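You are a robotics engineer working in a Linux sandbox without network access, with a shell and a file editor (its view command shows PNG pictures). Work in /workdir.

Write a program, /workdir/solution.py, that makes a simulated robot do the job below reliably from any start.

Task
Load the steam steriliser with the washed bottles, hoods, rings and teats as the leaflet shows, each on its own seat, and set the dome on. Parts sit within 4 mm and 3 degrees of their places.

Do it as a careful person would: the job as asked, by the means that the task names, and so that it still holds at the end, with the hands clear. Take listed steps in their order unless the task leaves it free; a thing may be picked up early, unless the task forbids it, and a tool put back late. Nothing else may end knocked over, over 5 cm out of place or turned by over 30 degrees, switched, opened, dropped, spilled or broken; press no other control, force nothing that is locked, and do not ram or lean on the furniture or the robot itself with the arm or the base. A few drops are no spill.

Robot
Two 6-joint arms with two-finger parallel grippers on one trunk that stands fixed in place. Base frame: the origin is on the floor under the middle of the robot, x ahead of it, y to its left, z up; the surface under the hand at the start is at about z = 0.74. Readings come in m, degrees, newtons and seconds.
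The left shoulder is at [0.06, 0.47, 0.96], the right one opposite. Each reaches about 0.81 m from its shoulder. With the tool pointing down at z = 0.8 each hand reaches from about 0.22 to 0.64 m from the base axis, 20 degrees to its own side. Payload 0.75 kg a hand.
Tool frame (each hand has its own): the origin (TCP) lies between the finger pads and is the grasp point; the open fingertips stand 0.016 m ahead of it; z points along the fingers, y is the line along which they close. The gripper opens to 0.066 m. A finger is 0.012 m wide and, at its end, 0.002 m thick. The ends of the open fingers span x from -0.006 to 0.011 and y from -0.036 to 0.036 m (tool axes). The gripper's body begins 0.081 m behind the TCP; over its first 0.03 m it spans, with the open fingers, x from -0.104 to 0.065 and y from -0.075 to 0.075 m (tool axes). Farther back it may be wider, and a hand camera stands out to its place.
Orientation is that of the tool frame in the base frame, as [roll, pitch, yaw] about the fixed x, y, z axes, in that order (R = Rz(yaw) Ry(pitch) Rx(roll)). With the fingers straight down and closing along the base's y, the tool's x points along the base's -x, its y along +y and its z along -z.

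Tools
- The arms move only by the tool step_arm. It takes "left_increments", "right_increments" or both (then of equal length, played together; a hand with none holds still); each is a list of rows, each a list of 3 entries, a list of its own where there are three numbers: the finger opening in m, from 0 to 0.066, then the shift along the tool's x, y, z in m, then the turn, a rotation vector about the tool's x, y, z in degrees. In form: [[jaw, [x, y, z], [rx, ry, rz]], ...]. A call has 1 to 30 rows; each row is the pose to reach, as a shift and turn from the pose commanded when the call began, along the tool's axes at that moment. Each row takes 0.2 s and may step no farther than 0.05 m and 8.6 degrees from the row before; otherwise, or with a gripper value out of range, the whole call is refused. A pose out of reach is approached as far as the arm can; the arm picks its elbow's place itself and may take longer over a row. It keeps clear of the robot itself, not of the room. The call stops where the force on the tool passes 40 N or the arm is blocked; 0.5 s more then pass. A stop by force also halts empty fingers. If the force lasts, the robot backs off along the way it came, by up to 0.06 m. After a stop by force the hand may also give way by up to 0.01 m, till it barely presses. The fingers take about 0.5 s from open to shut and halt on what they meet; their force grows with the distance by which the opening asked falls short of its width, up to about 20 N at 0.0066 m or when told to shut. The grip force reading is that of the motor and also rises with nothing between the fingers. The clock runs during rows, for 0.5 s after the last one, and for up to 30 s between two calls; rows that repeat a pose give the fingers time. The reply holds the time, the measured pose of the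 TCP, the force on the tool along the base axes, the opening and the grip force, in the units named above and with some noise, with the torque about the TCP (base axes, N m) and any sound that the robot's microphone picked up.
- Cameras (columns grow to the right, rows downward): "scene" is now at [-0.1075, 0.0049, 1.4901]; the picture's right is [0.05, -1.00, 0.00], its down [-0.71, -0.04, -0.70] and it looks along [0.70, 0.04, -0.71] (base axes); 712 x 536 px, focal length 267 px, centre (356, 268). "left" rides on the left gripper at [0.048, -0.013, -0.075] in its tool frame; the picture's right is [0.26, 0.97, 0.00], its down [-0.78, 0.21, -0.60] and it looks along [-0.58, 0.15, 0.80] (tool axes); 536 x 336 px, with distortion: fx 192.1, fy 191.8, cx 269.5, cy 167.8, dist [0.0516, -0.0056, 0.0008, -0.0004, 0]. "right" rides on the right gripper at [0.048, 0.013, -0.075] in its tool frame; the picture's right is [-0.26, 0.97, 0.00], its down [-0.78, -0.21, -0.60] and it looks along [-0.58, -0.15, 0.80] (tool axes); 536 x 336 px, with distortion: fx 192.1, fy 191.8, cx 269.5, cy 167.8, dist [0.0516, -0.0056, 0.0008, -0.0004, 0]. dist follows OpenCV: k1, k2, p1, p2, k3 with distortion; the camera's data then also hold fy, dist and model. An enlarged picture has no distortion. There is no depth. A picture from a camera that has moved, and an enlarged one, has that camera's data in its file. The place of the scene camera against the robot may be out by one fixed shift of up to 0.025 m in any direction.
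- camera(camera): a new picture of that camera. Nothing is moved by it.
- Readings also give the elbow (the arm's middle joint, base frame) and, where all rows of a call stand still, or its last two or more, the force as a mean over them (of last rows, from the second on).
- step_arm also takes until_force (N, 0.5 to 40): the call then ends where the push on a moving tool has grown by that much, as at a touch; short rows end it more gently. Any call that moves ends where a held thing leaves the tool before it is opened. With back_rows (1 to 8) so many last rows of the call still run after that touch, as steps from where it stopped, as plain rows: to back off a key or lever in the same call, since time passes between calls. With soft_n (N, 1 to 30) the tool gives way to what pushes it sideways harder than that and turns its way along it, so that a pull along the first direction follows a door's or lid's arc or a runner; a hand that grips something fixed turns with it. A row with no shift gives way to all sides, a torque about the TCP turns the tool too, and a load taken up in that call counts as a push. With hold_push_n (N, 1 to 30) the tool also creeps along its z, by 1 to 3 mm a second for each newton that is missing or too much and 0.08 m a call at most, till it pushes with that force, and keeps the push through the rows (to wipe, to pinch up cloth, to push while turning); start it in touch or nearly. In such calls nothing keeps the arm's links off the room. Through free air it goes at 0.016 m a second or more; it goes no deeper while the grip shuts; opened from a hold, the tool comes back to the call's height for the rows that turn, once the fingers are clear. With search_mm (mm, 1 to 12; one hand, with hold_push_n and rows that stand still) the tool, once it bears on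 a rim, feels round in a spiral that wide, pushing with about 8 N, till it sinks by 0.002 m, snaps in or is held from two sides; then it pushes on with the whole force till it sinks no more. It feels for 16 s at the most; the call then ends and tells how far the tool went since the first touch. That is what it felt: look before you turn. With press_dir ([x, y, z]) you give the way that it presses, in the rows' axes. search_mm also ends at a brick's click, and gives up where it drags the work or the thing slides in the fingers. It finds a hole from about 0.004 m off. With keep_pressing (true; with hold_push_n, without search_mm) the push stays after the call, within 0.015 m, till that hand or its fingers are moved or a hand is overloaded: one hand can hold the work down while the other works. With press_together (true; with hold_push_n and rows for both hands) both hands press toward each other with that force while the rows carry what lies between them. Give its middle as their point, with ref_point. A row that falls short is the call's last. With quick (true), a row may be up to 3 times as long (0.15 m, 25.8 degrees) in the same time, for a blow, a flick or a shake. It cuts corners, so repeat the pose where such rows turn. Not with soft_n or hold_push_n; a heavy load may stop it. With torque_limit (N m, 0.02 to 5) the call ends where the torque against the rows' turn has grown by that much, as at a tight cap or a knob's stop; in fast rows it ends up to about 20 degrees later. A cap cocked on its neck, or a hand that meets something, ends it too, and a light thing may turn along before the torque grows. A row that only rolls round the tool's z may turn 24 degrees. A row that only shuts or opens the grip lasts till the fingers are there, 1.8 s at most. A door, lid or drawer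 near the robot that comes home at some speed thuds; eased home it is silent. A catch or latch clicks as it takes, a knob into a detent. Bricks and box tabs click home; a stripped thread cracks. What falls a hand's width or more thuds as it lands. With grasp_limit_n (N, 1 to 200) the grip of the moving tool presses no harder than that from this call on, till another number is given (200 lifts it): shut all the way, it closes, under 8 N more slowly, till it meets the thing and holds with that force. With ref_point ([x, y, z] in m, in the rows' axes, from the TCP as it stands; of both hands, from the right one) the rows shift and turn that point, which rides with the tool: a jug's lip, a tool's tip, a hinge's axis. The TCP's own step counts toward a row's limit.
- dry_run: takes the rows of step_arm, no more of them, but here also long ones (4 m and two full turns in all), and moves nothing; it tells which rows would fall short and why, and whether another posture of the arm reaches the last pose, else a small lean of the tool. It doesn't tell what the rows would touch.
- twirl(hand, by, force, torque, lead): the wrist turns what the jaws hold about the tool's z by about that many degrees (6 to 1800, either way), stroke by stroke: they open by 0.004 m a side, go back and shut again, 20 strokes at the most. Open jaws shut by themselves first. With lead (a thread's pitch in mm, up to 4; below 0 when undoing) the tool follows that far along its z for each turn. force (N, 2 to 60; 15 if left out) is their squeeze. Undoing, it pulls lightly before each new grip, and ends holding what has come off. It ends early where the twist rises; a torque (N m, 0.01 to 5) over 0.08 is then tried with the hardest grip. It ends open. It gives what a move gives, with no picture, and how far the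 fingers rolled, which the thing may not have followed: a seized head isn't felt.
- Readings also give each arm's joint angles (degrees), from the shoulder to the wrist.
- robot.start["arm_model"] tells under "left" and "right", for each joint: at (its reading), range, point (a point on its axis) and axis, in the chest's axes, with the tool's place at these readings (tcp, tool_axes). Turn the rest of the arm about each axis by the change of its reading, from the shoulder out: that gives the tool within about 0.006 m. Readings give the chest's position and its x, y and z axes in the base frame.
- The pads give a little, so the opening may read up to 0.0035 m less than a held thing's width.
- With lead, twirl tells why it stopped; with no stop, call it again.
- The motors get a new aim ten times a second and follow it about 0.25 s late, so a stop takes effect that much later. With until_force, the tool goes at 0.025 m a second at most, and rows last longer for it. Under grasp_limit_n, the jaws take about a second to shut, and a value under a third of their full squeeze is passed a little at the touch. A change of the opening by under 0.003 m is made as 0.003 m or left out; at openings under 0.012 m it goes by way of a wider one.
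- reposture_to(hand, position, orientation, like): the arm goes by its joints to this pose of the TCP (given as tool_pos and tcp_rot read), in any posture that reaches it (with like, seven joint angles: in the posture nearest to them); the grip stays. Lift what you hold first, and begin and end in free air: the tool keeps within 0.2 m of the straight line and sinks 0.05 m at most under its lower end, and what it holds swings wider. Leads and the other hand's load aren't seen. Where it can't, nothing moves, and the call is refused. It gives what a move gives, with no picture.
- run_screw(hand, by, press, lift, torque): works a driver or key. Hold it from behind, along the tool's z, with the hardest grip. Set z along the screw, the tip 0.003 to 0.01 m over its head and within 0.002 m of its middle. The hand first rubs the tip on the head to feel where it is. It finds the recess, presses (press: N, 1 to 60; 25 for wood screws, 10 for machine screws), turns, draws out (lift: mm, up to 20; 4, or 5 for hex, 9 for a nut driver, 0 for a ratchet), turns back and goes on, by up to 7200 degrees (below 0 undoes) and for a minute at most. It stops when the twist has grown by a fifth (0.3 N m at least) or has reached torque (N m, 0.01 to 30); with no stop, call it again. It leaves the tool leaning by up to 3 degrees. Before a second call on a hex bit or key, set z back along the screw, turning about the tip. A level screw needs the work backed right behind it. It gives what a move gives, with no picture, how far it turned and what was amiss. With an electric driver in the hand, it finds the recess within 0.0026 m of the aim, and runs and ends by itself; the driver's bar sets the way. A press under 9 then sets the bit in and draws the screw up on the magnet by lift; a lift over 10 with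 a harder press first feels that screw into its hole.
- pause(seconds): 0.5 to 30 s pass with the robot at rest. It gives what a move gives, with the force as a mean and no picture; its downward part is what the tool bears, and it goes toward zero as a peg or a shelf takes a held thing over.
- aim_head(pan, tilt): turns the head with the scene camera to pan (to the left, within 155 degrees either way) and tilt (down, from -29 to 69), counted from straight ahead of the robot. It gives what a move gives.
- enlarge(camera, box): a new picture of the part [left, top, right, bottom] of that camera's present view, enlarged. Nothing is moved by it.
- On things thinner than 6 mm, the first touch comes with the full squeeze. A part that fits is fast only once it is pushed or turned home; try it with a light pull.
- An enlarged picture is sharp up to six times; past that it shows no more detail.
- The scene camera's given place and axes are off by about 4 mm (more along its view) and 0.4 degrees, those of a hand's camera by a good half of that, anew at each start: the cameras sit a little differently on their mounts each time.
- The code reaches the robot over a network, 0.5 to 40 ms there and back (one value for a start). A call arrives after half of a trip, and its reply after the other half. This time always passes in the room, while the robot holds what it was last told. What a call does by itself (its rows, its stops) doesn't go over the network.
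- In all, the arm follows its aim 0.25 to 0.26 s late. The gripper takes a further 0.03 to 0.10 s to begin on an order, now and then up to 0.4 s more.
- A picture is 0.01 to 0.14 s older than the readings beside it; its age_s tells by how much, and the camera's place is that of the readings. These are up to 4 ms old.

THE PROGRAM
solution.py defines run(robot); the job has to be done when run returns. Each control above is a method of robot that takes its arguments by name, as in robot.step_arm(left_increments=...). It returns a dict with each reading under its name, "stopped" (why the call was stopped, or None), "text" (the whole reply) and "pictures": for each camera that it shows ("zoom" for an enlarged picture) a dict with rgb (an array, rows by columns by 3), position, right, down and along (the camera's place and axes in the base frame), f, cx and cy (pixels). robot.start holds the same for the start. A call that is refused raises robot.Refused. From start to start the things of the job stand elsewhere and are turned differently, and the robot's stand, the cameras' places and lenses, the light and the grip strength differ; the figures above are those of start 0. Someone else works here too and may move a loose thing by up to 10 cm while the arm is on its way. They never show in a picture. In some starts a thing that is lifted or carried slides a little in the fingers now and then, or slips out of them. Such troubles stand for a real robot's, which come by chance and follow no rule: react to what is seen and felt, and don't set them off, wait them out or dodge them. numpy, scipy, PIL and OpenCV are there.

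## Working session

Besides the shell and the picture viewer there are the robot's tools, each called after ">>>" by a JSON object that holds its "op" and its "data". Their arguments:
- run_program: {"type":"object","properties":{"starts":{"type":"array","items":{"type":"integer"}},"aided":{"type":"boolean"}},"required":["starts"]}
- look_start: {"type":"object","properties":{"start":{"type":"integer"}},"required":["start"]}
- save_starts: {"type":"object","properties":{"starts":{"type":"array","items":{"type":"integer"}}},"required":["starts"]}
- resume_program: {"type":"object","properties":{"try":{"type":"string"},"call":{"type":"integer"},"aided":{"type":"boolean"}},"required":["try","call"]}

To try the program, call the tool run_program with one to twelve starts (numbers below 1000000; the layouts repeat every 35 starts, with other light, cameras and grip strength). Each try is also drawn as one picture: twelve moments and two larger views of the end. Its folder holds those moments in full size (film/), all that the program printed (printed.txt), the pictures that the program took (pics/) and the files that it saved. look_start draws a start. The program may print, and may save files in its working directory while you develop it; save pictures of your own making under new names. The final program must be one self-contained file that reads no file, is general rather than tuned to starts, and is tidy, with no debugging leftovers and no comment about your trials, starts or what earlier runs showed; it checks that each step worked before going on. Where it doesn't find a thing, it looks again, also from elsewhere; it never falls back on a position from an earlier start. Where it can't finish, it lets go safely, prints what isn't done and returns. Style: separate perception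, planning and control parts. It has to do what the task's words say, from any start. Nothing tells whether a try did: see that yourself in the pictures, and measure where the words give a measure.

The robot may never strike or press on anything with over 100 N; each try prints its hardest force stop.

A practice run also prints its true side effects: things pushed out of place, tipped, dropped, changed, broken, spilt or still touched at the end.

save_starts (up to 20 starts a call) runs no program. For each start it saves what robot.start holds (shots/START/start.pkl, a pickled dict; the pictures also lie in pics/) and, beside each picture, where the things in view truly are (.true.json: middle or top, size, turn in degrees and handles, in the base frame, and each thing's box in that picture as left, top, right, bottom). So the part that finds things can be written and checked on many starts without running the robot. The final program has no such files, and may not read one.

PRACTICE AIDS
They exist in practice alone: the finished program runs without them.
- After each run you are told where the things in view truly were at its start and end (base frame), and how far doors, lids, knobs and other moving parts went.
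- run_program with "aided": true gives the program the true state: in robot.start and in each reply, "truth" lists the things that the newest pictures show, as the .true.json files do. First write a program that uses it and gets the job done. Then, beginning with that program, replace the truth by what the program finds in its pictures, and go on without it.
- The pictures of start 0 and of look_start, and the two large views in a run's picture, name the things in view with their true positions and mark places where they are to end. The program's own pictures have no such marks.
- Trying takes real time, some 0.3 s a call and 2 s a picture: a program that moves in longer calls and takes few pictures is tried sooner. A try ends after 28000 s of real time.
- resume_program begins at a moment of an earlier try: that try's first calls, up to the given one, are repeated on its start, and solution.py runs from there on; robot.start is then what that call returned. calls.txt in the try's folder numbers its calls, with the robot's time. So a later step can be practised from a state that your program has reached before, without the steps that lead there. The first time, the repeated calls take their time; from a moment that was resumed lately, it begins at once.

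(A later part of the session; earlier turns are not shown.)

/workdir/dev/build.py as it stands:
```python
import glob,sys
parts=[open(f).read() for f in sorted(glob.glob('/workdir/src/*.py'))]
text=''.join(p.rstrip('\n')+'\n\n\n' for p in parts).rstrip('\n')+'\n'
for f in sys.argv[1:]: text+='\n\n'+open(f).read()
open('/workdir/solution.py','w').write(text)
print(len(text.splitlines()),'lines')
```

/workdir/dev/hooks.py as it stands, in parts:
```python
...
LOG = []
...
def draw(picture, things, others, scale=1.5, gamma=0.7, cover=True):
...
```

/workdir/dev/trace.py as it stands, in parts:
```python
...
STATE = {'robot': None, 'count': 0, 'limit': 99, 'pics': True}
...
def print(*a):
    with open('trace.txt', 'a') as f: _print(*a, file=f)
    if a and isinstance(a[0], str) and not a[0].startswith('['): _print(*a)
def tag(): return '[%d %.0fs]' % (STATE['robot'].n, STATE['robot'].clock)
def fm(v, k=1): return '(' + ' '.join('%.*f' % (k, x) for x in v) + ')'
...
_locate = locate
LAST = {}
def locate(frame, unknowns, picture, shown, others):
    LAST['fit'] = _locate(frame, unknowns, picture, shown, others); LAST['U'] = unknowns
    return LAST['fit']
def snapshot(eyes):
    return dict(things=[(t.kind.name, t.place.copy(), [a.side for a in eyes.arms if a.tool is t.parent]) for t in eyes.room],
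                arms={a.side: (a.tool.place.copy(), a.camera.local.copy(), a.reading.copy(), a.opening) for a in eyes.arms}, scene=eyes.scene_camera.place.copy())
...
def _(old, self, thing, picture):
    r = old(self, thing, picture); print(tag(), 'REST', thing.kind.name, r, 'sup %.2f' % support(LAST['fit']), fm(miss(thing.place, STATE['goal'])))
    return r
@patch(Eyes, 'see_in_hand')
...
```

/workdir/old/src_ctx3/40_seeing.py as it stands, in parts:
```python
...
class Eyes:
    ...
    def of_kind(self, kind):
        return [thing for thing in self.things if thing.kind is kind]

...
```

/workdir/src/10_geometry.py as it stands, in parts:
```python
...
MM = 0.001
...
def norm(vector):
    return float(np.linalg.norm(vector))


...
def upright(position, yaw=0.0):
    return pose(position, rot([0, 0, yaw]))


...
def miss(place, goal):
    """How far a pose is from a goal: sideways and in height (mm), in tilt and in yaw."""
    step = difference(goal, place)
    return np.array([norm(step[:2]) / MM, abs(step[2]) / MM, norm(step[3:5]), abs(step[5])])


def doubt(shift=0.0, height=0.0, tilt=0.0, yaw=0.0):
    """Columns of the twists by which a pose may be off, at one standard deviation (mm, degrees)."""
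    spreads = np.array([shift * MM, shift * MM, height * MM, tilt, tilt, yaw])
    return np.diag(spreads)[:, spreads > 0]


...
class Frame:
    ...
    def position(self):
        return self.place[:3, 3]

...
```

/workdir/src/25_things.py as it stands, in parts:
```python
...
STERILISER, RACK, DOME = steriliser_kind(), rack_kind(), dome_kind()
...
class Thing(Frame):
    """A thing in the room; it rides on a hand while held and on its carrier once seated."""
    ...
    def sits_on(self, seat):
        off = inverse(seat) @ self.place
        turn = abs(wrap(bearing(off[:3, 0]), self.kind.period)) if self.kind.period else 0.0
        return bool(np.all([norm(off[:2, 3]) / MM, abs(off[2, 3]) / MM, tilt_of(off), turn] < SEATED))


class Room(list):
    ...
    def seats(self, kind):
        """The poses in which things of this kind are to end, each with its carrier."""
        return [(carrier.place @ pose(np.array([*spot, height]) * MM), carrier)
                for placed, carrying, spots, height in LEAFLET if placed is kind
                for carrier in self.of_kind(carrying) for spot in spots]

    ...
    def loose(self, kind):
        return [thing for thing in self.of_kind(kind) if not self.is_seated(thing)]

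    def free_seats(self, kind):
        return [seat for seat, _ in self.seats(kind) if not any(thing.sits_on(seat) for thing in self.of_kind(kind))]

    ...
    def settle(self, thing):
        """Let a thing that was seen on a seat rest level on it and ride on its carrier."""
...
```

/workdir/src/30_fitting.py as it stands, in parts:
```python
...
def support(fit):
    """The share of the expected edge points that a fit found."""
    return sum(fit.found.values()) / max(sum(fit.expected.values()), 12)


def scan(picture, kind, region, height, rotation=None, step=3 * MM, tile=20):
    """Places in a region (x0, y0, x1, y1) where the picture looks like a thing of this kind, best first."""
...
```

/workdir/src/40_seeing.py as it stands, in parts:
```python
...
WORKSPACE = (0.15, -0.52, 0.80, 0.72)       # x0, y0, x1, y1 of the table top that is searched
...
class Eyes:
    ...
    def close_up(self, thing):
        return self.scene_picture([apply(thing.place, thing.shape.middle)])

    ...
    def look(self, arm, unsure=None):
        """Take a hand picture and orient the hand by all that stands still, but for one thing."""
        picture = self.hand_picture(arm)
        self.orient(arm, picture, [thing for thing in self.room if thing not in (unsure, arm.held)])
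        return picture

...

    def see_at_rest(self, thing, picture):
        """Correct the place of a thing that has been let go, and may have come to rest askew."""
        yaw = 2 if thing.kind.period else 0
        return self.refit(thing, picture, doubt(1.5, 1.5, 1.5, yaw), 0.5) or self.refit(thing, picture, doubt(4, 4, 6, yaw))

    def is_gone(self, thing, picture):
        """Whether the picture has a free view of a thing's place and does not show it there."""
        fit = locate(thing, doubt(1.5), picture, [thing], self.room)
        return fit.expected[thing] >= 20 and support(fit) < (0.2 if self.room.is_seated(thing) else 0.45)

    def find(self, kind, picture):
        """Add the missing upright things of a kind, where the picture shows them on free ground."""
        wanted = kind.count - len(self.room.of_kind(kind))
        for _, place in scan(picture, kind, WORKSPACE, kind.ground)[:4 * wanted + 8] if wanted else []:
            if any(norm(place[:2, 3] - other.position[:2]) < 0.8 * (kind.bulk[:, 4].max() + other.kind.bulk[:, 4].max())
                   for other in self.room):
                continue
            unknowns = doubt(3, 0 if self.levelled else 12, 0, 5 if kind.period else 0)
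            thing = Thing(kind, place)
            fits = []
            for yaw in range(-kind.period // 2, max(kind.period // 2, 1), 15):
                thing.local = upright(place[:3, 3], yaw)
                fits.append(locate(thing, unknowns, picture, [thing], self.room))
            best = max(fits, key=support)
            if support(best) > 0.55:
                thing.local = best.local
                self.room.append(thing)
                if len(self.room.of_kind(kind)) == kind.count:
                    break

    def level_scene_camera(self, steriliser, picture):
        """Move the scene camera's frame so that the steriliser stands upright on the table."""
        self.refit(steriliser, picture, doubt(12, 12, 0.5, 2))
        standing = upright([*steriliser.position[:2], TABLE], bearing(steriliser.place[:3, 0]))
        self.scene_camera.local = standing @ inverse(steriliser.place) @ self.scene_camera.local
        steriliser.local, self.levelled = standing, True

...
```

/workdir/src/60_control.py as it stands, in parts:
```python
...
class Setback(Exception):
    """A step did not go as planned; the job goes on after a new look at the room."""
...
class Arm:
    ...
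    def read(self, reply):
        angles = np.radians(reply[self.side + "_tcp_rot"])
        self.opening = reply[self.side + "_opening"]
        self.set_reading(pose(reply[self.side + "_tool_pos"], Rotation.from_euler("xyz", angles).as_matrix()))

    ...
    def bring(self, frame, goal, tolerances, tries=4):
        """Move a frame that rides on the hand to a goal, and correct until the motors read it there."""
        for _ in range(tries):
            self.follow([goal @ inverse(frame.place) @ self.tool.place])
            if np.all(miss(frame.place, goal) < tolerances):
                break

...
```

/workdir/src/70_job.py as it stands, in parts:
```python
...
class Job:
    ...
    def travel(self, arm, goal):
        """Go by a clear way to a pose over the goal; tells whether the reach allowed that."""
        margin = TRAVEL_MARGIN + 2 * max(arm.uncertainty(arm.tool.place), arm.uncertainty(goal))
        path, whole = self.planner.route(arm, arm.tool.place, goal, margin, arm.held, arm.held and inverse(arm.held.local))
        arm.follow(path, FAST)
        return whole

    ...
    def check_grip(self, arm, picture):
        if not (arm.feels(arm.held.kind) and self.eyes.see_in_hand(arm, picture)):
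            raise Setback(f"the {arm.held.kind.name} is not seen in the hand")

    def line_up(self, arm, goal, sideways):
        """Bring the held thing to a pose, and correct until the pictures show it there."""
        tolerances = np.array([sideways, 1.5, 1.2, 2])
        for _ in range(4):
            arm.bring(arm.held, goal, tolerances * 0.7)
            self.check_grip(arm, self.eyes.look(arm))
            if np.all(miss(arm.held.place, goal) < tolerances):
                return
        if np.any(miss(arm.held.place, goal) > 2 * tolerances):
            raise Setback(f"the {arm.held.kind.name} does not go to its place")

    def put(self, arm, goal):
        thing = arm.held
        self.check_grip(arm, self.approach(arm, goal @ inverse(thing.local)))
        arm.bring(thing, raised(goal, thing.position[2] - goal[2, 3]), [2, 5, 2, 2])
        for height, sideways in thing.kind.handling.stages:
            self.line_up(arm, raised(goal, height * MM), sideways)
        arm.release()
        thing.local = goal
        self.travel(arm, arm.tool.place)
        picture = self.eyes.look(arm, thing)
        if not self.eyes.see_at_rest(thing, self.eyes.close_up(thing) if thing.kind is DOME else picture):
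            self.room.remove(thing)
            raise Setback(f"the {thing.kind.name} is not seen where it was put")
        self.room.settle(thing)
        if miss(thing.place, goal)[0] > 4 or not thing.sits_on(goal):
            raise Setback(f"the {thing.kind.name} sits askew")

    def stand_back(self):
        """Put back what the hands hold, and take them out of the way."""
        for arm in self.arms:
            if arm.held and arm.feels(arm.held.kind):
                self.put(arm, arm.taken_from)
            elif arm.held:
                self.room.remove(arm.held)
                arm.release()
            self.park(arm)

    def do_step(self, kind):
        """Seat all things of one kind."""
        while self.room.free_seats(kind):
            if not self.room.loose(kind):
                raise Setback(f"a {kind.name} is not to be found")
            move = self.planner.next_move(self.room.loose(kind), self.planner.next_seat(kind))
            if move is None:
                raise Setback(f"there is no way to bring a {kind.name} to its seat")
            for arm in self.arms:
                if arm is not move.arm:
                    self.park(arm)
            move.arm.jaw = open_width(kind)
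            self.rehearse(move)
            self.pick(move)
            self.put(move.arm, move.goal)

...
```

```bash
cd /workdir && cat runs/012_start0/trace.txt | cut -c1-170 | sed -n '18,75p'; echo; grep -v "orient\|bring\|travel" runs/012_start8/trace.txt | cut -c1-170 | tail -42
```

```text
[19 33s] PUT hood grip error (-0.4 0.2 -0.2 0.1 0.4 -0.5)
[20 39s]   travel l True sigma 8.4 left (-2.4 -4.8 -125.7 -0.4 0.1 -0.3)
[21 39s]   orient l True sup 0.65 n 263 chi 1.2 (-2.5 -2.5 1.9 -0.6 0.3 -0.1) sd (0.5 0.7 0.3 0.0 0.1 0.1)
[21 39s]   refit hood held  True sup 0.86 n 38 chi 0.5 (-0.2 0.6 0.0 1.0 0.1 -0.0) sd (0.2 0.2 0.6 1.1 0.5 0.8)
[22 40s]   bring 1 calls, z 187.8 left (-1.8 -0.6 -1.0 -0.3 0.4 -0.2) F [-4.9, 2.0, 0.9] jaw 48.1
[23 44s]   bring 1 calls, z 71.2 left (0.5 0.1 0.4 -0.3 -0.2 0.3) F [-0.1, -0.1, 1.4] jaw 48.1
[24 44s]   orient l True sup 0.65 n 222 chi 1.4 (-0.3 0.1 0.2 -0.3 -0.1 0.0) sd (0.1 0.2 0.1 0.1 0.1 0.1)
[24 44s]   refit hood held  True sup 0.85 n 29 chi 0.6 (-0.4 0.1 0.1 -0.6 -0.1 0.0) sd (0.3 0.4 0.9 1.1 0.5 0.9)
[27 48s]   bring 3 calls, z 61.7 left (0.1 -0.1 0.4 0.2 0.0 -0.0) F [1.4, 0.1, 1.3] jaw 48.5
[28 48s]   orient l True sup 0.60 n 176 chi 0.6 (0.1 0.1 -0.0 0.0 -0.0 -0.0) sd (0.1 0.1 0.1 0.1 0.1 0.1)
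[28 48s]   refit hood held  True sup 0.81 n 25 chi 0.6 (0.0 0.6 0.1 1.3 0.2 0.0) sd (0.3 0.5 1.0 1.1 0.6 0.8)
[29 49s]   jaw 0.061 {} -> 0.0614 0.1
[30 51s]   travel l True sigma 0.5 left (0.6 1.4 -73.1 0.2 0.3 -0.0)
[31 51s]   orient l True sup 0.66 n 476 chi 1.1 (0.1 0.1 0.1 0.2 0.1 -0.0) sd (0.2 0.3 0.2 0.0 0.1 0.0)
[31 51s]   refit hood   False sup 0.00 n 0 chi 0.3 (0.0 -0.3 0.3 -0.1 -0.0 -0.0) sd (1.4 1.2 1.0 1.5 1.5)
[31 51s]   refit hood   False sup 0.00 n 0 chi 0.1 (0.1 -0.2 0.3 -0.2 -0.0 -0.0) sd (3.1 3.3 2.7 5.6 5.6)
[31 51s] REST hood False sup 0.00 (0.0 0.0 0.0 0.0)
[31 51s] SETBACK the hood is not seen where it was put
Setback: the hood is not seen where it was put.
[33 59s]   travel l True sigma 3.8 left (2.6 -0.6 2.7 0.6 -0.2 0.5)
[39 59s] SURVEY 18 ste 981/1099 0.0|dom 283/297 0.0|rac 506/647 0.0|rin 89/98 0.0|rin 88/97 0.0|rin 90/97 0.0|rin 90/97 0.0|tea 82/98 0.1|tea 80/96 0.1|tea 85/98 0.0|tea 
[39 59s] PICK hood left tilt 50 yaws -40 -90 (0.520 0.400 0.744) -> (0.550 0.056 0.800)
[40 65s]   travel l True sigma 3.7 left (1.0 7.1 -14.7 0.8 -0.3 0.4)
[41 65s]   orient l True sup 0.84 n 497 chi 0.6 (0.6 -0.4 0.2 0.1 -0.1 -0.2) sd (0.1 0.1 0.2 0.1 0.1 0.1)
[41 65s]   refit hood   True sup 0.80 n 37 chi 0.0 (-0.1 0.0 0.1 0.0 0.0 0.0) sd (0.8 0.6 1.4)
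[42 68s]   travel l True sigma 3.0 left (3.2 3.9 -44.3 -0.1 -1.0 0.3)
[43 68s]   orient l True sup 0.86 n 394 chi 1.3 (-1.0 -0.5 -0.5 0.5 0.2 -0.4) sd (0.2 0.2 0.1 0.1 0.1 0.1)
[45 70s]   bring 2 calls, z 80.3 left (0.5 0.2 0.2 0.1 -0.1 0.0) F [2.5, -0.7, 1.4] jaw 61.4
[46 72s]   bring 1 calls, z 36.4 left (0.8 0.7 0.6 0.4 -0.3 -0.0) F [-2.7, -0.7, 2.9] jaw 61.4
[47 72s]   orient l True sup 0.85 n 275 chi 0.7 (-0.2 -0.1 -0.3 -0.0 -0.1 0.1) sd (0.1 0.2 0.1 0.1 0.1 0.1)
[47 72s]   refit hood   True sup 0.86 n 38 chi 0.4 (-0.4 0.3 0.4 0.0 0.0 0.0) sd (0.6 0.4 0.4)
[48 74s]   jaw 0 {'grasp_limit_n': 10} -> 0.0477 8.8
[50 76s]   orient l True sup 0.85 n 286 chi 0.5 (-0.0 0.0 0.1 0.0 -0.0 -0.0) sd (0.1 0.2 0.1 0.0 0.1 0.1)
[50 76s]   refit hood held  True sup 0.93 n 41 chi 1.9 (-0.4 -1.7 -0.1 0.2 0.9 0.0) sd (0.2 0.2 0.6 1.0 0.6 0.9)
[50 76s] PUT hood grip error (-0.7 -0.0 -0.8 -0.0 0.9 -0.1)
[51 82s]   travel l True sigma 1.4 left (-2.5 -1.7 -72.1 0.2 0.1 -0.2)
[52 82s]   orient l True sup 0.64 n 381 chi 0.3 (0.2 -0.1 -0.0 -0.0 0.0 0.1) sd (0.2 0.2 0.1 0.0 0.1 0.1)
[52 82s]   refit hood held  True sup 0.75 n 33 chi 0.4 (-0.2 0.2 0.1 0.6 0.3 0.0) sd (0.2 0.2 0.6 1.0 0.6 0.9)
[53 83s]   bring 1 calls, z 132.4 left (-0.5 -0.4 1.6 -0.0 0.1 0.4) F [12.1, -5.0, -2.4] jaw 47.7
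[57 90s]   bring 4 calls, z 71.2 left (-0.7 1.7 -1.3 0.1 0.0 -0.0) F [1.2, -1.1, 9.6] jaw 47.4
[58 90s]   orient l True sup 0.48 n 191 chi 0.8 (-0.5 0.1 -0.1 -0.0 0.0 0.0) sd (0.1 0.2 0.1 0.1 0.1 0.1)
[58 90s]   refit hood held  False sup 0.00 n 0 chi 0.7 (0.0 0.6 -0.7 0.8 0.1 0.0) sd (1.0 0.6 1.3 1.2 2.0 1.2)
[58 90s]   refit hood held  True sup 0.83 n 29 chi 2.0 (-0.1 2.7 -11.7 1.2 0.3 0.0) sd (0.2 0.3 0.9 1.0 0.6 0.9)
[62 95s]   bring 4 calls, z 71.2 left (0.6 -0.7 2.0 0.0 -0.2 -0.2) F [9.9, -4.2, -1.9] jaw 47.4
[63 95s]   orient l True sup 0.52 n 209 chi 1.1 (0.4 0.1 -0.0 -0.0 0.0 -0.0) sd (0.1 0.2 0.1 0.1 0.1 0.1)
[63 95s]   refit hood held  False sup 0.06 n 2 chi 1.2 (-0.3 1.2 -1.4 0.3 0.1 0.0) sd (0.5 0.6 1.3 1.2 2.2 1.2)
[63 95s]   refit hood held  True sup 0.85 n 29 chi 1.7 (-0.8 1.8 -8.5 0.9 0.4 0.0) sd (0.1 0.3 1.1 1.1 0.6 1.0)
[67 100s]   bring 4 calls, z 71.2 left (2.7 -1.0 8.0 -0.3 -0.5 0.4) F [-7.4, 3.5, 1.9] jaw 47.4
[68 100s]   orient l True sup 0.57 n 225 chi 0.8 (-0.1 -0.1 0.0 -0.1 0.0 0.0) sd (0.1 0.2 0.1 0.1 0.1 0.1)
[68 100s]   refit hood held  True sup 0.85 n 23 chi 2.3 (1.3 3.1 -1.8 1.3 -0.6 -0.1) sd (0.1 0.5 0.9 1.1 0.7 1.0)
[72 104s]   bring 4 calls, z 71.2 left (-0.2 0.1 -2.1 0.3 -0.1 -0.2) F [0.7, -0.2, -3.3] jaw 47.4
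[73 104s]   orient l True sup 0.52 n 230 chi 0.3 (-0.0 -0.0 -0.0 0.0 0.0 -0.0) sd (0.1 0.2 0.1 0.1 0.1 0.1)
[73 104s]   refit hood held  False sup 0.06 n 2 chi 0.3 (0.2 -0.1 0.4 -0.1 -0.2 -0.0) sd (0.8 0.7 1.3 1.2 2.5 1.2)
[73 104s]   refit hood held  True sup 0.50 n 6 chi 2.2 (-0.6 1.7 -12.9 1.3 0.5 0.1) sd (0.4 0.7 1.4 1.2 1.3 1.0)
[73 104s] SETBACK the hood does not go to its place
Setback: the hood does not go to its place.
[73 104s] PUT hood grip error (33.0 -0.7 12.4 0.5 6.3 -0.8)
[74 110s]   travel l True sigma 1.3 left (0.2 0.1 -46.9 0.0 -0.1 0.0)

[77 99s]   refit hood held  True sup 0.68 n 26 chi 0.4 (-0.5 -0.2 0.1 0.1 -0.1 0.0) sd (0.3 0.4 1.3 1.1 1.4 1.2)
[82 104s]   refit hood held  True sup 0.71 n 27 chi 1.2 (-1.1 -1.0 0.2 -0.1 -0.5 -0.0) sd (0.2 0.4 0.9 1.0 1.2 1.2)
[83 106s]   jaw 0.061 {} -> 0.0612 0.0
[85 108s]   refit hood   True sup 0.58 n 21 chi 1.0 (-1.3 -0.3 0.5 0.2 -0.6 0.0) sd (0.3 0.4 1.2 1.3 1.2)
[85 108s] REST hood True sup 0.58 (1.4 0.5 0.6 0.0)
[85 108s] PICK hood left tilt 10 yaws -40 70 (0.464 0.399 0.744) -> (0.429 0.070 0.800)
[87 114s]   refit hood   True sup 0.75 n 33 chi 0.1 (-0.1 0.1 0.1 0.0 0.0 0.0) sd (0.8 0.6 1.5)
[94 122s]   refit hood   True sup 0.84 n 32 chi 0.4 (-0.1 0.1 0.7 0.0 0.0 0.0) sd (0.4 0.3 1.2)
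[95 124s]   jaw 0 {'grasp_limit_n': 10} -> 0.0483 8.9
[97 125s]   refit hood held  True sup 0.82 n 31 chi 0.7 (-0.2 0.8 -0.1 0.8 0.8 0.0) sd (0.3 0.3 1.1 1.1 1.1 1.2)
[97 125s] PUT hood grip error (0.2 -0.1 0.1 0.0 1.3 0.1)
[99 132s]   refit hood held  True sup 0.84 n 32 chi 0.8 (-0.0 0.1 -0.6 -1.1 0.5 0.0) sd (0.3 0.4 0.8 1.1 1.2 1.2)
[106 140s]   refit hood held  True sup 0.74 n 28 chi 0.2 (-0.1 -0.2 0.2 -0.2 0.1 -0.0) sd (0.3 0.3 0.9 1.1 1.1 1.2)
[111 144s]   refit hood held  True sup 0.76 n 29 chi 0.2 (0.2 0.2 0.0 0.4 -0.1 -0.0) sd (0.3 0.3 0.8 1.0 1.1 1.2)
[116 148s]   refit hood held  True sup 0.87 n 33 chi 0.1 (0.0 -0.0 -0.0 0.1 -0.0 -0.0) sd (0.3 0.3 0.9 1.1 1.2 1.2)
[118 150s]   refit hood held  True sup 0.66 n 25 chi 0.2 (-0.2 -0.1 -0.0 0.0 0.2 0.0) sd (0.3 0.3 1.1 1.1 1.2 1.2)
[119 151s]   jaw 0.061 {} -> 0.0612 0.1
[121 153s]   refit hood   False sup 0.47 n 18 chi 0.4 (-0.5 0.1 0.2 -0.3 0.1 0.0) sd (0.3 0.4 1.2 1.3 1.4)
[121 153s]   refit hood   True sup 0.50 n 20 chi 0.3 (-0.7 0.0 0.4 -0.8 1.2 0.0) sd (0.5 0.6 1.7 2.4 3.6)
[121 153s] REST hood True sup 0.50 (0.7 0.4 1.4 0.0)
[121 153s] PICK hood left tilt 37 yaws -50 -90 (0.463 0.325 0.744) -> (0.429 0.213 0.800)
[123 160s]   refit hood   True sup 0.80 n 35 chi 0.1 (-0.1 0.1 0.0 0.0 0.0 0.0) sd (0.7 0.8 1.4)
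[130 168s]   refit hood   True sup 0.82 n 36 chi 0.4 (-0.3 0.2 0.6 0.0 0.0 0.0) sd (0.5 0.4 0.5)
[134 173s]   jaw 0 {'grasp_limit_n': 10} -> 0.0478 9.0
[136 174s]   refit hood held  True sup 0.84 n 37 chi 1.5 (1.2 0.6 0.5 0.5 -0.1 0.0) sd (0.2 0.2 0.7 0.9 0.7 1.1)
[136 174s] PUT hood grip error (-0.8 0.1 0.4 -0.1 0.3 0.3)
[138 178s]   refit hood held  True sup 0.84 n 37 chi 0.9 (0.2 0.1 -0.5 1.3 0.5 0.0) sd (0.2 0.2 0.7 0.9 0.7 1.1)
[144 183s]   refit hood held  True sup 0.77 n 34 chi 0.3 (-0.1 0.3 -0.0 0.2 0.3 0.0) sd (0.2 0.3 0.7 1.0 0.7 1.1)
[146 184s]   refit hood held  True sup 0.80 n 35 chi 0.5 (0.1 -0.7 -0.4 -0.3 -0.2 -0.0) sd (0.2 0.2 0.7 0.9 0.6 1.0)
[147 186s]   jaw 0.061 {} -> 0.0607 0.0
[149 188s]   refit hood   True sup 0.73 n 27 chi 0.7 (-0.3 -0.7 0.3 0.7 -0.3 0.0) sd (0.2 0.5 0.6 0.6 0.9)
[149 188s] REST hood True sup 0.73 (0.8 0.3 0.7 0.0)
[149 188s] SETBACK a hood is not to be found
Setback: a hood is not to be found.
[158 194s] SURVEY 17 ste 811/904 0.1|dom 283/297 0.0|rac 520/647 0.0|rin 94/98 0.0|rin 93/98 0.0|rin 93/98 0.0|rin 89/97 0.0|tea 73/102 0.1|tea 66/99 0.1|tea 67/98 0.0|te
[158 194s] SETBACK a hood is not to be found
Setback: a hood is not to be found.
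[166 194s] SURVEY 17 ste 839/944 0.1|dom 279/297 0.0|rac 517/647 0.0|rin 93/98 0.0|rin 92/98 0.0|rin 92/98 0.0|rin 89/97 0.0|tea 73/102 0.1|tea 66/99 0.1|tea 66/98 0.0|te
[166 194s] SETBACK a hood is not to be found
Setback: a hood is not to be found.
Not done: 2 x hood, 4 x bottle, 1 x rack, 4 x ring, 4 x teat, 1 x dome
END [166 194s] real 255
```

```bash
cd /workdir && cat runs/012_start8/trace.txt | cut -c1-170 | sed -n '4,62p'; ls runs/012_start8/*.jpg | head -12
```

```text
[10 9s] SURVEY 19 
[10 9s] PICK hood left tilt 56 yaws -50 -90 (0.466 0.547 0.744) -> (0.500 0.141 0.800)
[11 20s]   travel l True sigma 28.8 left (-2.4 1.4 -58.7 0.3 -0.1 0.2)
[12 20s]   orient l True sup 0.81 n 561 chi 0.9 (6.4 -4.4 0.9 -0.7 -1.8 1.2) sd (0.4 0.3 0.3 0.1 0.1 0.1)
[12 20s]   refit hood   True sup 0.66 n 29 chi 0.0 (0.0 0.0 0.0 0.0 0.0 0.0) sd (0.6 0.6 1.7)
[13 22s]   travel l True sigma 7.6 left (-0.7 -1.0 -56.9 -1.0 0.2 -0.6)
[14 22s]   orient l True sup 0.80 n 391 chi 0.6 (-1.1 -0.1 -0.6 0.3 0.3 0.4) sd (0.3 0.2 0.2 0.1 0.1 0.1)
[16 25s]   bring 2 calls, z 92.0 left (-0.8 -0.1 0.1 0.4 -0.1 0.2) F [-3.8, -3.8, 2.1] jaw 61.0
[17 27s]   bring 1 calls, z 35.6 left (-0.1 0.1 0.9 0.3 -0.3 -0.0) F [-3.8, -2.4, 4.0] jaw 61.0
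[18 27s]   orient l True sup 0.75 n 304 chi 0.8 (-0.4 -0.3 0.2 0.0 -0.0 0.2) sd (0.1 0.4 0.1 0.0 0.1 0.1)
[18 27s]   refit hood   True sup 0.80 n 35 chi 0.6 (-0.7 0.5 0.3 0.0 0.0 0.0) sd (0.6 0.6 0.3)
[19 30s]   jaw 0 {'grasp_limit_n': 10} -> 0.0478 9.4
[21 31s]   orient l True sup 0.79 n 274 chi 0.8 (-0.2 0.0 -0.2 -0.0 -0.0 0.0) sd (0.1 0.3 0.1 0.1 0.1 0.1)
[21 31s]   refit hood held  True sup 0.68 n 30 chi 2.2 (0.3 1.7 0.4 0.2 1.2 -0.1) sd (0.3 0.3 0.8 1.1 0.5 0.8)
[21 31s] PUT hood grip error (-0.1 -1.4 -2.8 1.0 0.8 -0.4)
[22 38s]   travel l True sigma 8.3 left (-0.4 -2.6 -123.0 -0.8 0.2 -0.2)
[23 38s]   orient l True sup 0.63 n 260 chi 0.6 (0.8 0.0 0.6 0.1 -0.2 0.1) sd (0.4 0.6 0.3 0.0 0.1 0.1)
[23 38s]   refit hood held  True sup 0.73 n 32 chi 0.6 (0.4 0.3 0.1 0.3 0.1 -0.0) sd (0.2 0.3 0.7 1.0 0.5 0.8)
[24 39s]   bring 1 calls, z 183.8 left (0.1 -0.7 2.3 -0.3 -0.4 0.3) F [-5.9, 2.4, 0.3] jaw 47.8
[28 46s]   bring 4 calls, z 71.2 left (0.4 0.2 -1.1 -0.1 0.1 -0.0) F [-5.3, 1.2, 2.1] jaw 47.8
[29 46s]   orient l True sup 0.70 n 230 chi 1.1 (0.4 0.3 0.4 -0.1 -0.2 0.0) sd (0.1 0.2 0.1 0.1 0.1 0.1)
[29 46s]   refit hood held  True sup 0.88 n 30 chi 0.5 (-0.4 -0.5 -0.1 -0.4 0.3 0.0) sd (0.3 0.4 0.9 1.1 0.6 0.9)
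[31 49s]   bring 2 calls, z 61.7 left (-0.1 -0.9 0.1 -0.2 0.3 0.2) F [-1.2, 0.2, 4.3] jaw 48.0
[32 49s]   orient l True sup 0.69 n 194 chi 1.6 (-0.4 -0.2 -0.4 0.0 0.0 0.1) sd (0.1 0.2 0.1 0.1 0.1 0.1)
[32 49s]   refit hood held  True sup 0.74 n 23 chi 0.8 (0.2 0.5 0.2 1.6 0.2 0.0) sd (0.3 0.5 1.1 1.1 0.7 0.9)
[33 50s]   bring 1 calls, z 61.7 left (-0.2 -0.8 0.2 -0.2 0.0 0.1) F [0.6, -0.1, 2.2] jaw 47.8
[34 50s]   orient l True sup 0.64 n 176 chi 1.2 (0.0 0.2 -0.4 -0.0 0.0 -0.1) sd (0.1 0.2 0.1 0.1 0.1 0.1)
[34 50s]   refit hood held  True sup 0.83 n 24 chi 0.1 (0.1 -0.1 -0.1 0.0 0.0 -0.0) sd (0.3 0.5 1.0 1.1 0.8 0.9)
[35 52s]   jaw 0.061 {} -> 0.0607 0.0
[36 54s]   travel l True sigma 0.5 left (-0.1 -1.4 -60.6 0.1 -0.2 0.3)
[37 54s]   orient l True sup 0.62 n 413 chi 1.3 (0.1 -0.6 -0.1 0.1 0.1 0.1) sd (0.2 0.3 0.2 0.1 0.1 0.1)
[37 54s]   refit hood   False sup 0.00 n 0 chi 0.5 (0.6 -0.2 0.5 -0.1 -0.2 0.0) sd (0.6 1.3 0.8 1.4 1.3)
[37 54s]   refit hood   False sup 0.00 n 0 chi 0.2 (0.7 -0.2 0.3 -0.6 -0.2 0.0) sd (1.2 3.3 2.1 3.8 3.1)
[37 54s] REST hood False sup 0.00 (0.0 0.0 0.0 0.0)
[37 54s] SETBACK the hood is not seen where it was put
Setback: the hood is not seen where it was put.
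[38 60s]   travel l True sigma 3.5 left (-1.4 0.1 2.8 0.6 -0.2 0.1)
[46 60s] SURVEY 18 ste 973/1098 0.0|dom 280/297 0.0|rac 514/647 0.0|rin 94/98 0.0|rin 93/98 0.0|rin 93/98 0.0|rin 89/97 0.0|tea 73/102 0.1|tea 67/99 0.1|tea 66/98 0.1|tea
[46 60s] PICK hood left tilt 10 yaws -40 -160 (0.465 0.473 0.744) -> (0.500 0.141 0.800)
[47 66s]   travel l True sigma 2.3 left (1.2 1.3 -22.3 0.6 -0.0 0.3)
[48 66s]   orient l True sup 0.82 n 495 chi 0.6 (0.0 0.1 0.9 -0.0 -0.1 -0.2) sd (0.2 0.1 0.2 0.1 0.1 0.0)
[48 66s]   refit hood   True sup 0.70 n 31 chi 0.1 (-0.2 0.1 -0.1 0.0 0.0 0.0) sd (0.7 0.6 1.6)
[49 68s]   travel l True sigma 1.2 left (-0.7 2.2 -40.0 -0.0 -0.1 0.2)
[50 68s]   orient l True sup 0.87 n 356 chi 0.6 (0.1 0.1 0.1 -0.0 -0.1 0.1) sd (0.2 0.1 0.1 0.1 0.1 0.1)
[51 69s]   bring 1 calls, z 78.5 left (0.7 1.2 0.2 -0.1 -0.2 -0.0) F [5.9, -0.8, -2.2] jaw 60.7
[52 71s]   bring 1 calls, z 38.3 left (0.5 0.5 -1.5 -0.0 0.0 0.0) F [0.2, 0.6, 1.9] jaw 60.7
[53 71s]   orient l True sup 0.84 n 281 chi 0.6 (-0.2 0.0 0.1 0.1 0.0 -0.0) sd (0.1 0.2 0.1 0.1 0.1 0.1)
[53 71s]   refit hood   True sup 0.84 n 32 chi 0.1 (0.0 -0.1 0.2 0.0 0.0 0.0) sd (0.4 0.3 1.2)
[54 74s]   jaw 0 {'grasp_limit_n': 10} -> 0.0485 9.0
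[56 76s]   orient l True sup 0.83 n 270 chi 0.6 (-0.1 0.0 0.1 -0.0 0.1 0.0) sd (0.1 0.1 0.1 0.1 0.1 0.1)
[56 76s]   refit hood held  True sup 0.84 n 32 chi 1.2 (-0.8 -0.5 -0.1 0.5 1.4 -0.0) sd (0.3 0.3 1.0 1.1 1.1 1.2)
[56 76s] PUT hood grip error (-0.3 -0.1 0.4 0.5 1.2 -0.1)
[57 82s]   travel l True sigma 3.7 left (-2.4 0.5 -61.9 -0.4 0.1 -0.0)
[58 82s]   orient l True sup 0.78 n 656 chi 0.6 (0.1 -0.7 -1.0 0.1 -0.1 -0.2) sd (0.2 0.1 0.1 0.0 0.1 0.0)
[58 82s]   refit hood held  True sup 0.71 n 27 chi 0.3 (-0.1 0.0 0.3 -0.3 0.3 -0.0) sd (0.2 0.3 0.7 1.0 1.0 1.2)
[59 83s]   bring 1 calls, z 121.4 left (-1.2 -0.0 -1.9 -0.1 0.3 -0.0) F [11.8, -6.9, 0.1] jaw 48.5
[63 89s]   bring 4 calls, z 71.2 left (-1.7 0.7 0.3 0.3 0.4 -0.1) F [-1.0, 0.3, 8.1] jaw 48.3
[64 89s]   orient l True sup 0.63 n 415 chi 0.6 (-0.2 0.0 -0.1 0.1 0.1 0.0) sd (0.1 0.1 0.1 0.0 0.1 0.1)
[64 89s]   refit hood held  True sup 0.55 n 21 chi 1.9 (2.0 1.4 -1.2 0.2 0.1 -0.0) sd (0.4 0.4 1.3 1.2 1.8 1.2)
runs/012_start8/s010.jpg
runs/012_start8/s046.jpg
runs/012_start8/s158.jpg
runs/012_start8/s166.jpg
runs/012_start8/v010.jpg
runs/012_start8/v012.jpg
runs/012_start8/v018.jpg
runs/012_start8/v021.jpg
runs/012_start8/v023.jpg
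runs/012_start8/v029.jpg
runs/012_start8/v032.jpg
runs/012_start8/v034.jpg
```

```bash
cd /workdir && cat > dev/sub.py <<'E'
def sub(f,a,b):
    f='/workdir/'+f; s=open(f).read(); assert s.count(a)==1,(f,s.count(a),a); open(f,'w').write(s.replace(a,b))
def block(f,start,end,new):
    f='/workdir/'+f; s=open(f).read(); assert s.count(start)==1,(f,start); i=s.index(start); j=s.index(end,i+1) if end else len(s); open(f,'w').write(s[:i]+new+s[j:])
E
python3 - <<'E'
exec(open('/workdir/dev/sub.py').read())
f='src/40_seeing.py'
block(f,'    def see_at_rest','    def is_gone','''    def see_at_rest(self, thing, picture):
        """Correct the place of a thing that has been let go: level, unless the picture clearly shows it askew."""
        yaw = 2 if thing.kind.period else 0
        level, askew = (locate(thing, unknowns, picture, [thing], self.room)
                        for unknowns in (doubt(1.5, 0.7, 0.5, yaw), doubt(4, 4, 6, yaw)))
        fit = askew if support(askew) > support(level) + 0.2 else level
        if support(fit) > 0.35:
            thing.local = fit.local
        return support(fit) > 0.35

''')
block(f,'    def find(','    def level_scene','''    def missing(self, kind):
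        return kind.count - len(self.room.of_kind(kind))

    def take_in(self, kind, picture, places, unknowns):
        """Add a thing at that one of the places where it fits the picture best, if it fits well."""
        thing, fits = Thing(kind, None), []
        for thing.local in places:
            fits.append(locate(thing, unknowns, picture, [thing], self.room))
        best = max(fits, key=support)
        if support(best) > 0.55:
            thing.local = best.local
            self.room.append(thing)
            self.room.settle(thing)

    def find(self, kind, picture):
        """Add the missing things of a kind that the picture shows upright, on free ground or on their seats."""
        unknowns = doubt(3, 0 if self.levelled else 12, 0, 5 if kind.period else 0)
        for _, place in scan(picture, kind, WORKSPACE, kind.ground)[:4 * self.missing(kind) + 8] if self.missing(kind) else []:
            crowded = any(norm(place[:2, 3] - other.position[:2]) < 0.8 * (kind.bulk[:, 4].max() + other.kind.bulk[:, 4].max())
                          for other in self.room)
            if self.missing(kind) and not crowded:
                yaws = range(-kind.period // 2, max(kind.period // 2, 1), 15)
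                self.take_in(kind, picture, [upright(place[:3, 3], yaw) for yaw in yaws], unknowns)
        for seat in self.room.free_seats(kind):
            if self.missing(kind):
                self.take_in(kind, picture, [seat], unknowns / 2)

''')
f='src/70_job.py'
sub(f,'''            arm.bring(arm.held, goal, tolerances * 0.7)
            self.check_grip(arm, self.eyes.look(arm))
''','''            arm.bring(arm.held, goal, tolerances * 0.7)
            before = arm.held.position[2]
            self.check_grip(arm, self.eyes.look(arm))
            if arm.held.position[2] > before + 5 * MM:
                raise Setback(f"the {arm.held.kind.name} has met something on its way down")
''')
block(f,'''        self.travel(arm, arm.tool.place)
        picture''','    def stand_back','''        picture = self.eyes.look(arm, thing)
        seen = self.eyes.see_at_rest(thing, self.eyes.close_up(thing) if thing.kind is DOME else picture)
        self.room.settle(thing)
        self.travel(arm, arm.tool.place)
        if not (seen and thing.sits_on(goal)):
            raise Setback(f"the {thing.kind.name} is not seen to sit where it was put")

''')
sub(f,'''            if not self.room.loose(kind):
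''','''            if self.eyes.missing(kind):
''')
f='dev/trace.py'
sub(f,"""    r = old(self, thing, picture); print(tag(), 'REST', thing.kind.name, r, 'sup %.2f' % support(LAST['fit']), fm(miss(thing.place, STATE['goal'])))
""","""    r = old(self, thing, picture); print(tag(), 'REST', thing.kind.name, r, 'level %.2f askew %.2f n %d' % (support(LAST['prev']), support(LAST['fit']), LAST['fit'].expected[thing]), fm(miss(thing.place, STATE['goal'])), 'askew', fm(miss(LAST['fit'].local, STATE['goal'])))
    cv2.imwrite('v%03d.jpg' % STATE['robot'].n, draw(picture, self.room, self.room, 1.5 if picture.size[0] < 600 else 1))
    LOG.append(('state', STATE['robot'].n, 'rest', snapshot(self)))
""")
sub(f,"    LAST['fit'] = _locate(","    LAST['prev'] = LAST.get('fit'); LAST['fit'] = _locate(")
E
python3 dev/build.py dev/hooks.py dev/trace.py; grep SURVEY runs/012_start*/trace.txt | cut -d' ' -f3- | head -4
```

```text
1607 lines
SURVEY 19 
SURVEY 18 ste 981/1099 0.0|dom 283/297 0.0|rac 506/647 0.0|rin 89/98 0.0|rin 88/97 0.0|rin 90/97 0.0|rin 90/97 0.0|tea 82/98 0.1|tea 80/96 0.1|tea 85/98 0.0|tea 86/98 0.1|bot 88/110 0.0|bot 92/107 0.0|bot 87/108 0.0|bot 87/108 0.0|hoo 44/50 0.1|hoo 43/52 0.0|hoo 43/52 0.0
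SURVEY 19 
SURVEY 18 ste 973/1098 0.0|dom 280/297 0.0|rac 514/647 0.0|rin 94/98 0.0|rin 93/98 0.0|rin 93/98 0.0|rin 89/97 0.0|tea 73/102 0.1|tea 67/99 0.1|tea 66/98 0.1|tea 64/96 0.0|bot 90/107 0.1|bot 97/110 0.0|bot 86/108 0.0|bot 89/110 0.1|hoo 44/52 0.0|hoo 44/50 0.0|hoo 45/52 0.0
```

>>> {"op": "run_program", "data": {"starts": [0,8]}}

```text
start 0: the program ran to its end; ended at 729 s after 592 calls; force stops 0; side effects: none; picture: runs/013_start0/film.png
truly, at the start (base frame, m): steam steriliser middle [0.476, 0.05, 0.832], turned -90.0 degrees; purple washed hood middle [0.512, 0.467, 0.767], turned -86.0 degrees; purple washed ring middle [0.438, 0.462, 0.754], turned -86.0 degrees; purple washed bottle middle [0.599, 0.399, 0.79], turned 94.0 degrees; amber teat middle [0.37, 0.457, 0.765], turned -86.0 degrees; purple washed hood middle [0.517, 0.393, 0.767], turned -86.0 degrees; purple washed ring middle [0.443, 0.388, 0.754], turned -86.0 degrees; amber teat middle [0.375, 0.384, 0.765], turned -86.0 degrees; purple washed bottle middle [0.594, 0.473, 0.79], turned 94.0 degrees; purple washed bottle middle [0.604, 0.325, 0.79], turned 94.0 degrees; purple washed hood middle [0.522, 0.32, 0.767], turned -86.0 degrees; purple washed ring middle [0.448, 0.314, 0.754], turned -86.0 degrees; upper rack middle [0.396, -0.185, 0.762], turned -90.0 degrees; amber teat middle [0.38, 0.31, 0.765], turned -86.0 degrees; purple washed bottle middle [0.609, 0.251, 0.79], turned 94.0 degrees; purple washed hood middle [0.527, 0.246, 0.767], turned -86.0 degrees
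truly, at the end (base frame, m): steam steriliser middle [0.476, 0.05, 0.832], turned -90.0 degrees; amber teat middle [0.521, 0.004, 0.925], turned -118.0 degrees; purple washed hood middle [0.475, -0.022, 0.823], turned -46.0 degrees; purple washed ring middle [0.475, -0.013, 0.912], turned 32.0 degrees; amber teat middle [0.429, 0.006, 0.925], turned -76.0 degrees; purple washed bottle middle [0.425, -0.002, 0.846], turned 124.0 degrees; purple washed ring middle [0.478, 0.113, 0.912], turned -97.0 degrees; upper rack middle [0.476, 0.05, 0.921], turned -91.0 degrees; amber teat middle [0.431, 0.096, 0.925], turned -29.0 degrees; purple washed bottle middle [0.424, 0.102, 0.846], turned 84.0 degrees; purple washed hood middle [0.405, 0.049, 0.823], turned -85.0 degrees; steriliser dome middle [0.476, 0.05, 0.893], turned -61.0 degrees; purple washed ring middle [0.414, 0.052, 0.912], turned -107.0 degrees; amber teat middle [0.523, 0.096, 0.925], turned -127.0 degrees
The steriliser is loaded and its dome is on.
END [592 729s] real 863

start 8: the program ran to its end; ended at 400 s after 326 calls; force stops 0; side effects: st ring is still touched; picture: runs/013_start8/film.png
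truly, at the start (base frame, m): steam steriliser middle [0.426, 0.15, 0.832], turned -90.0 degrees; purple washed hood middle [0.461, 0.556, 0.767], turned -91.0 degrees; purple washed ring middle [0.382, 0.576, 0.754], turned -126.0 degrees; purple washed bottle middle [0.542, 0.481, 0.79], turned 89.0 degrees; amber teat middle [0.319, 0.557, 0.765], turned -91.0 degrees; purple washed hood middle [0.46, 0.482, 0.767], turned -91.0 degrees; purple washed ring middle [0.386, 0.483, 0.754], turned -91.0 degrees; amber teat middle [0.318, 0.483, 0.765], turned -91.0 degrees; purple washed bottle middle [0.543, 0.555, 0.79], turned 89.0 degrees; purple washed bottle middle [0.541, 0.407, 0.79], turned 89.0 degrees; purple washed hood middle [0.459, 0.408, 0.767], turned -91.0 degrees; purple washed ring middle [0.385, 0.409, 0.754], turned -91.0 degrees; upper rack middle [0.346, -0.085, 0.762], turned -90.0 degrees; amber teat middle [0.317, 0.409, 0.765], turned -91.0 degrees; purple washed bottle middle [0.541, 0.333, 0.79], turned 89.0 degrees; purple washed hood middle [0.459, 0.334, 0.767], turned -91.0 degrees
truly, at the end (base frame, m): steam steriliser middle [0.426, 0.15, 0.832], turned -90.0 degrees; purple washed ring middle [0.378, 0.579, 0.762], turned -124.0 degrees; purple washed bottle middle [0.375, 0.099, 0.846], turned 139.0 degrees; amber teat middle [0.318, 0.551, 0.765], turned -90.0 degrees; purple washed hood middle [0.425, 0.08, 0.823], turned 19.0 degrees; purple washed ring middle [0.387, 0.477, 0.754], turned -90.0 degrees; amber teat middle [0.318, 0.477, 0.765], turned -90.0 degrees; purple washed bottle middle [0.374, 0.201, 0.846], turned 79.0 degrees; purple washed ring middle [0.387, 0.403, 0.754], turned -90.0 degrees; upper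 rack middle [0.426, 0.15, 0.921], turned -90.0 degrees; amber teat middle [0.319, 0.403, 0.765], turned -90.0 degrees; purple washed hood middle [0.355, 0.151, 0.823], turned -41.0 degrees; steriliser dome middle [0.536, -0.215, 0.833], turned -90.0 degrees; purple washed ring middle [0.387, 0.329, 0.754], turned -90.0 degrees; amber teat middle [0.319, 0.329, 0.765], turned -90.0 degrees; drying tray middle [0.431, 0.44, 0.757], turned -90.0 degrees
Setback: the ring is not seen in the hand.
Setback: the ring is not seen in the hand.
Setback: the ring is not seen in the hand.
Setback: the ring is not seen in the hand.
Not done: 4 x ring, 4 x teat, 1 x dome
END [326 400s] real 531
```

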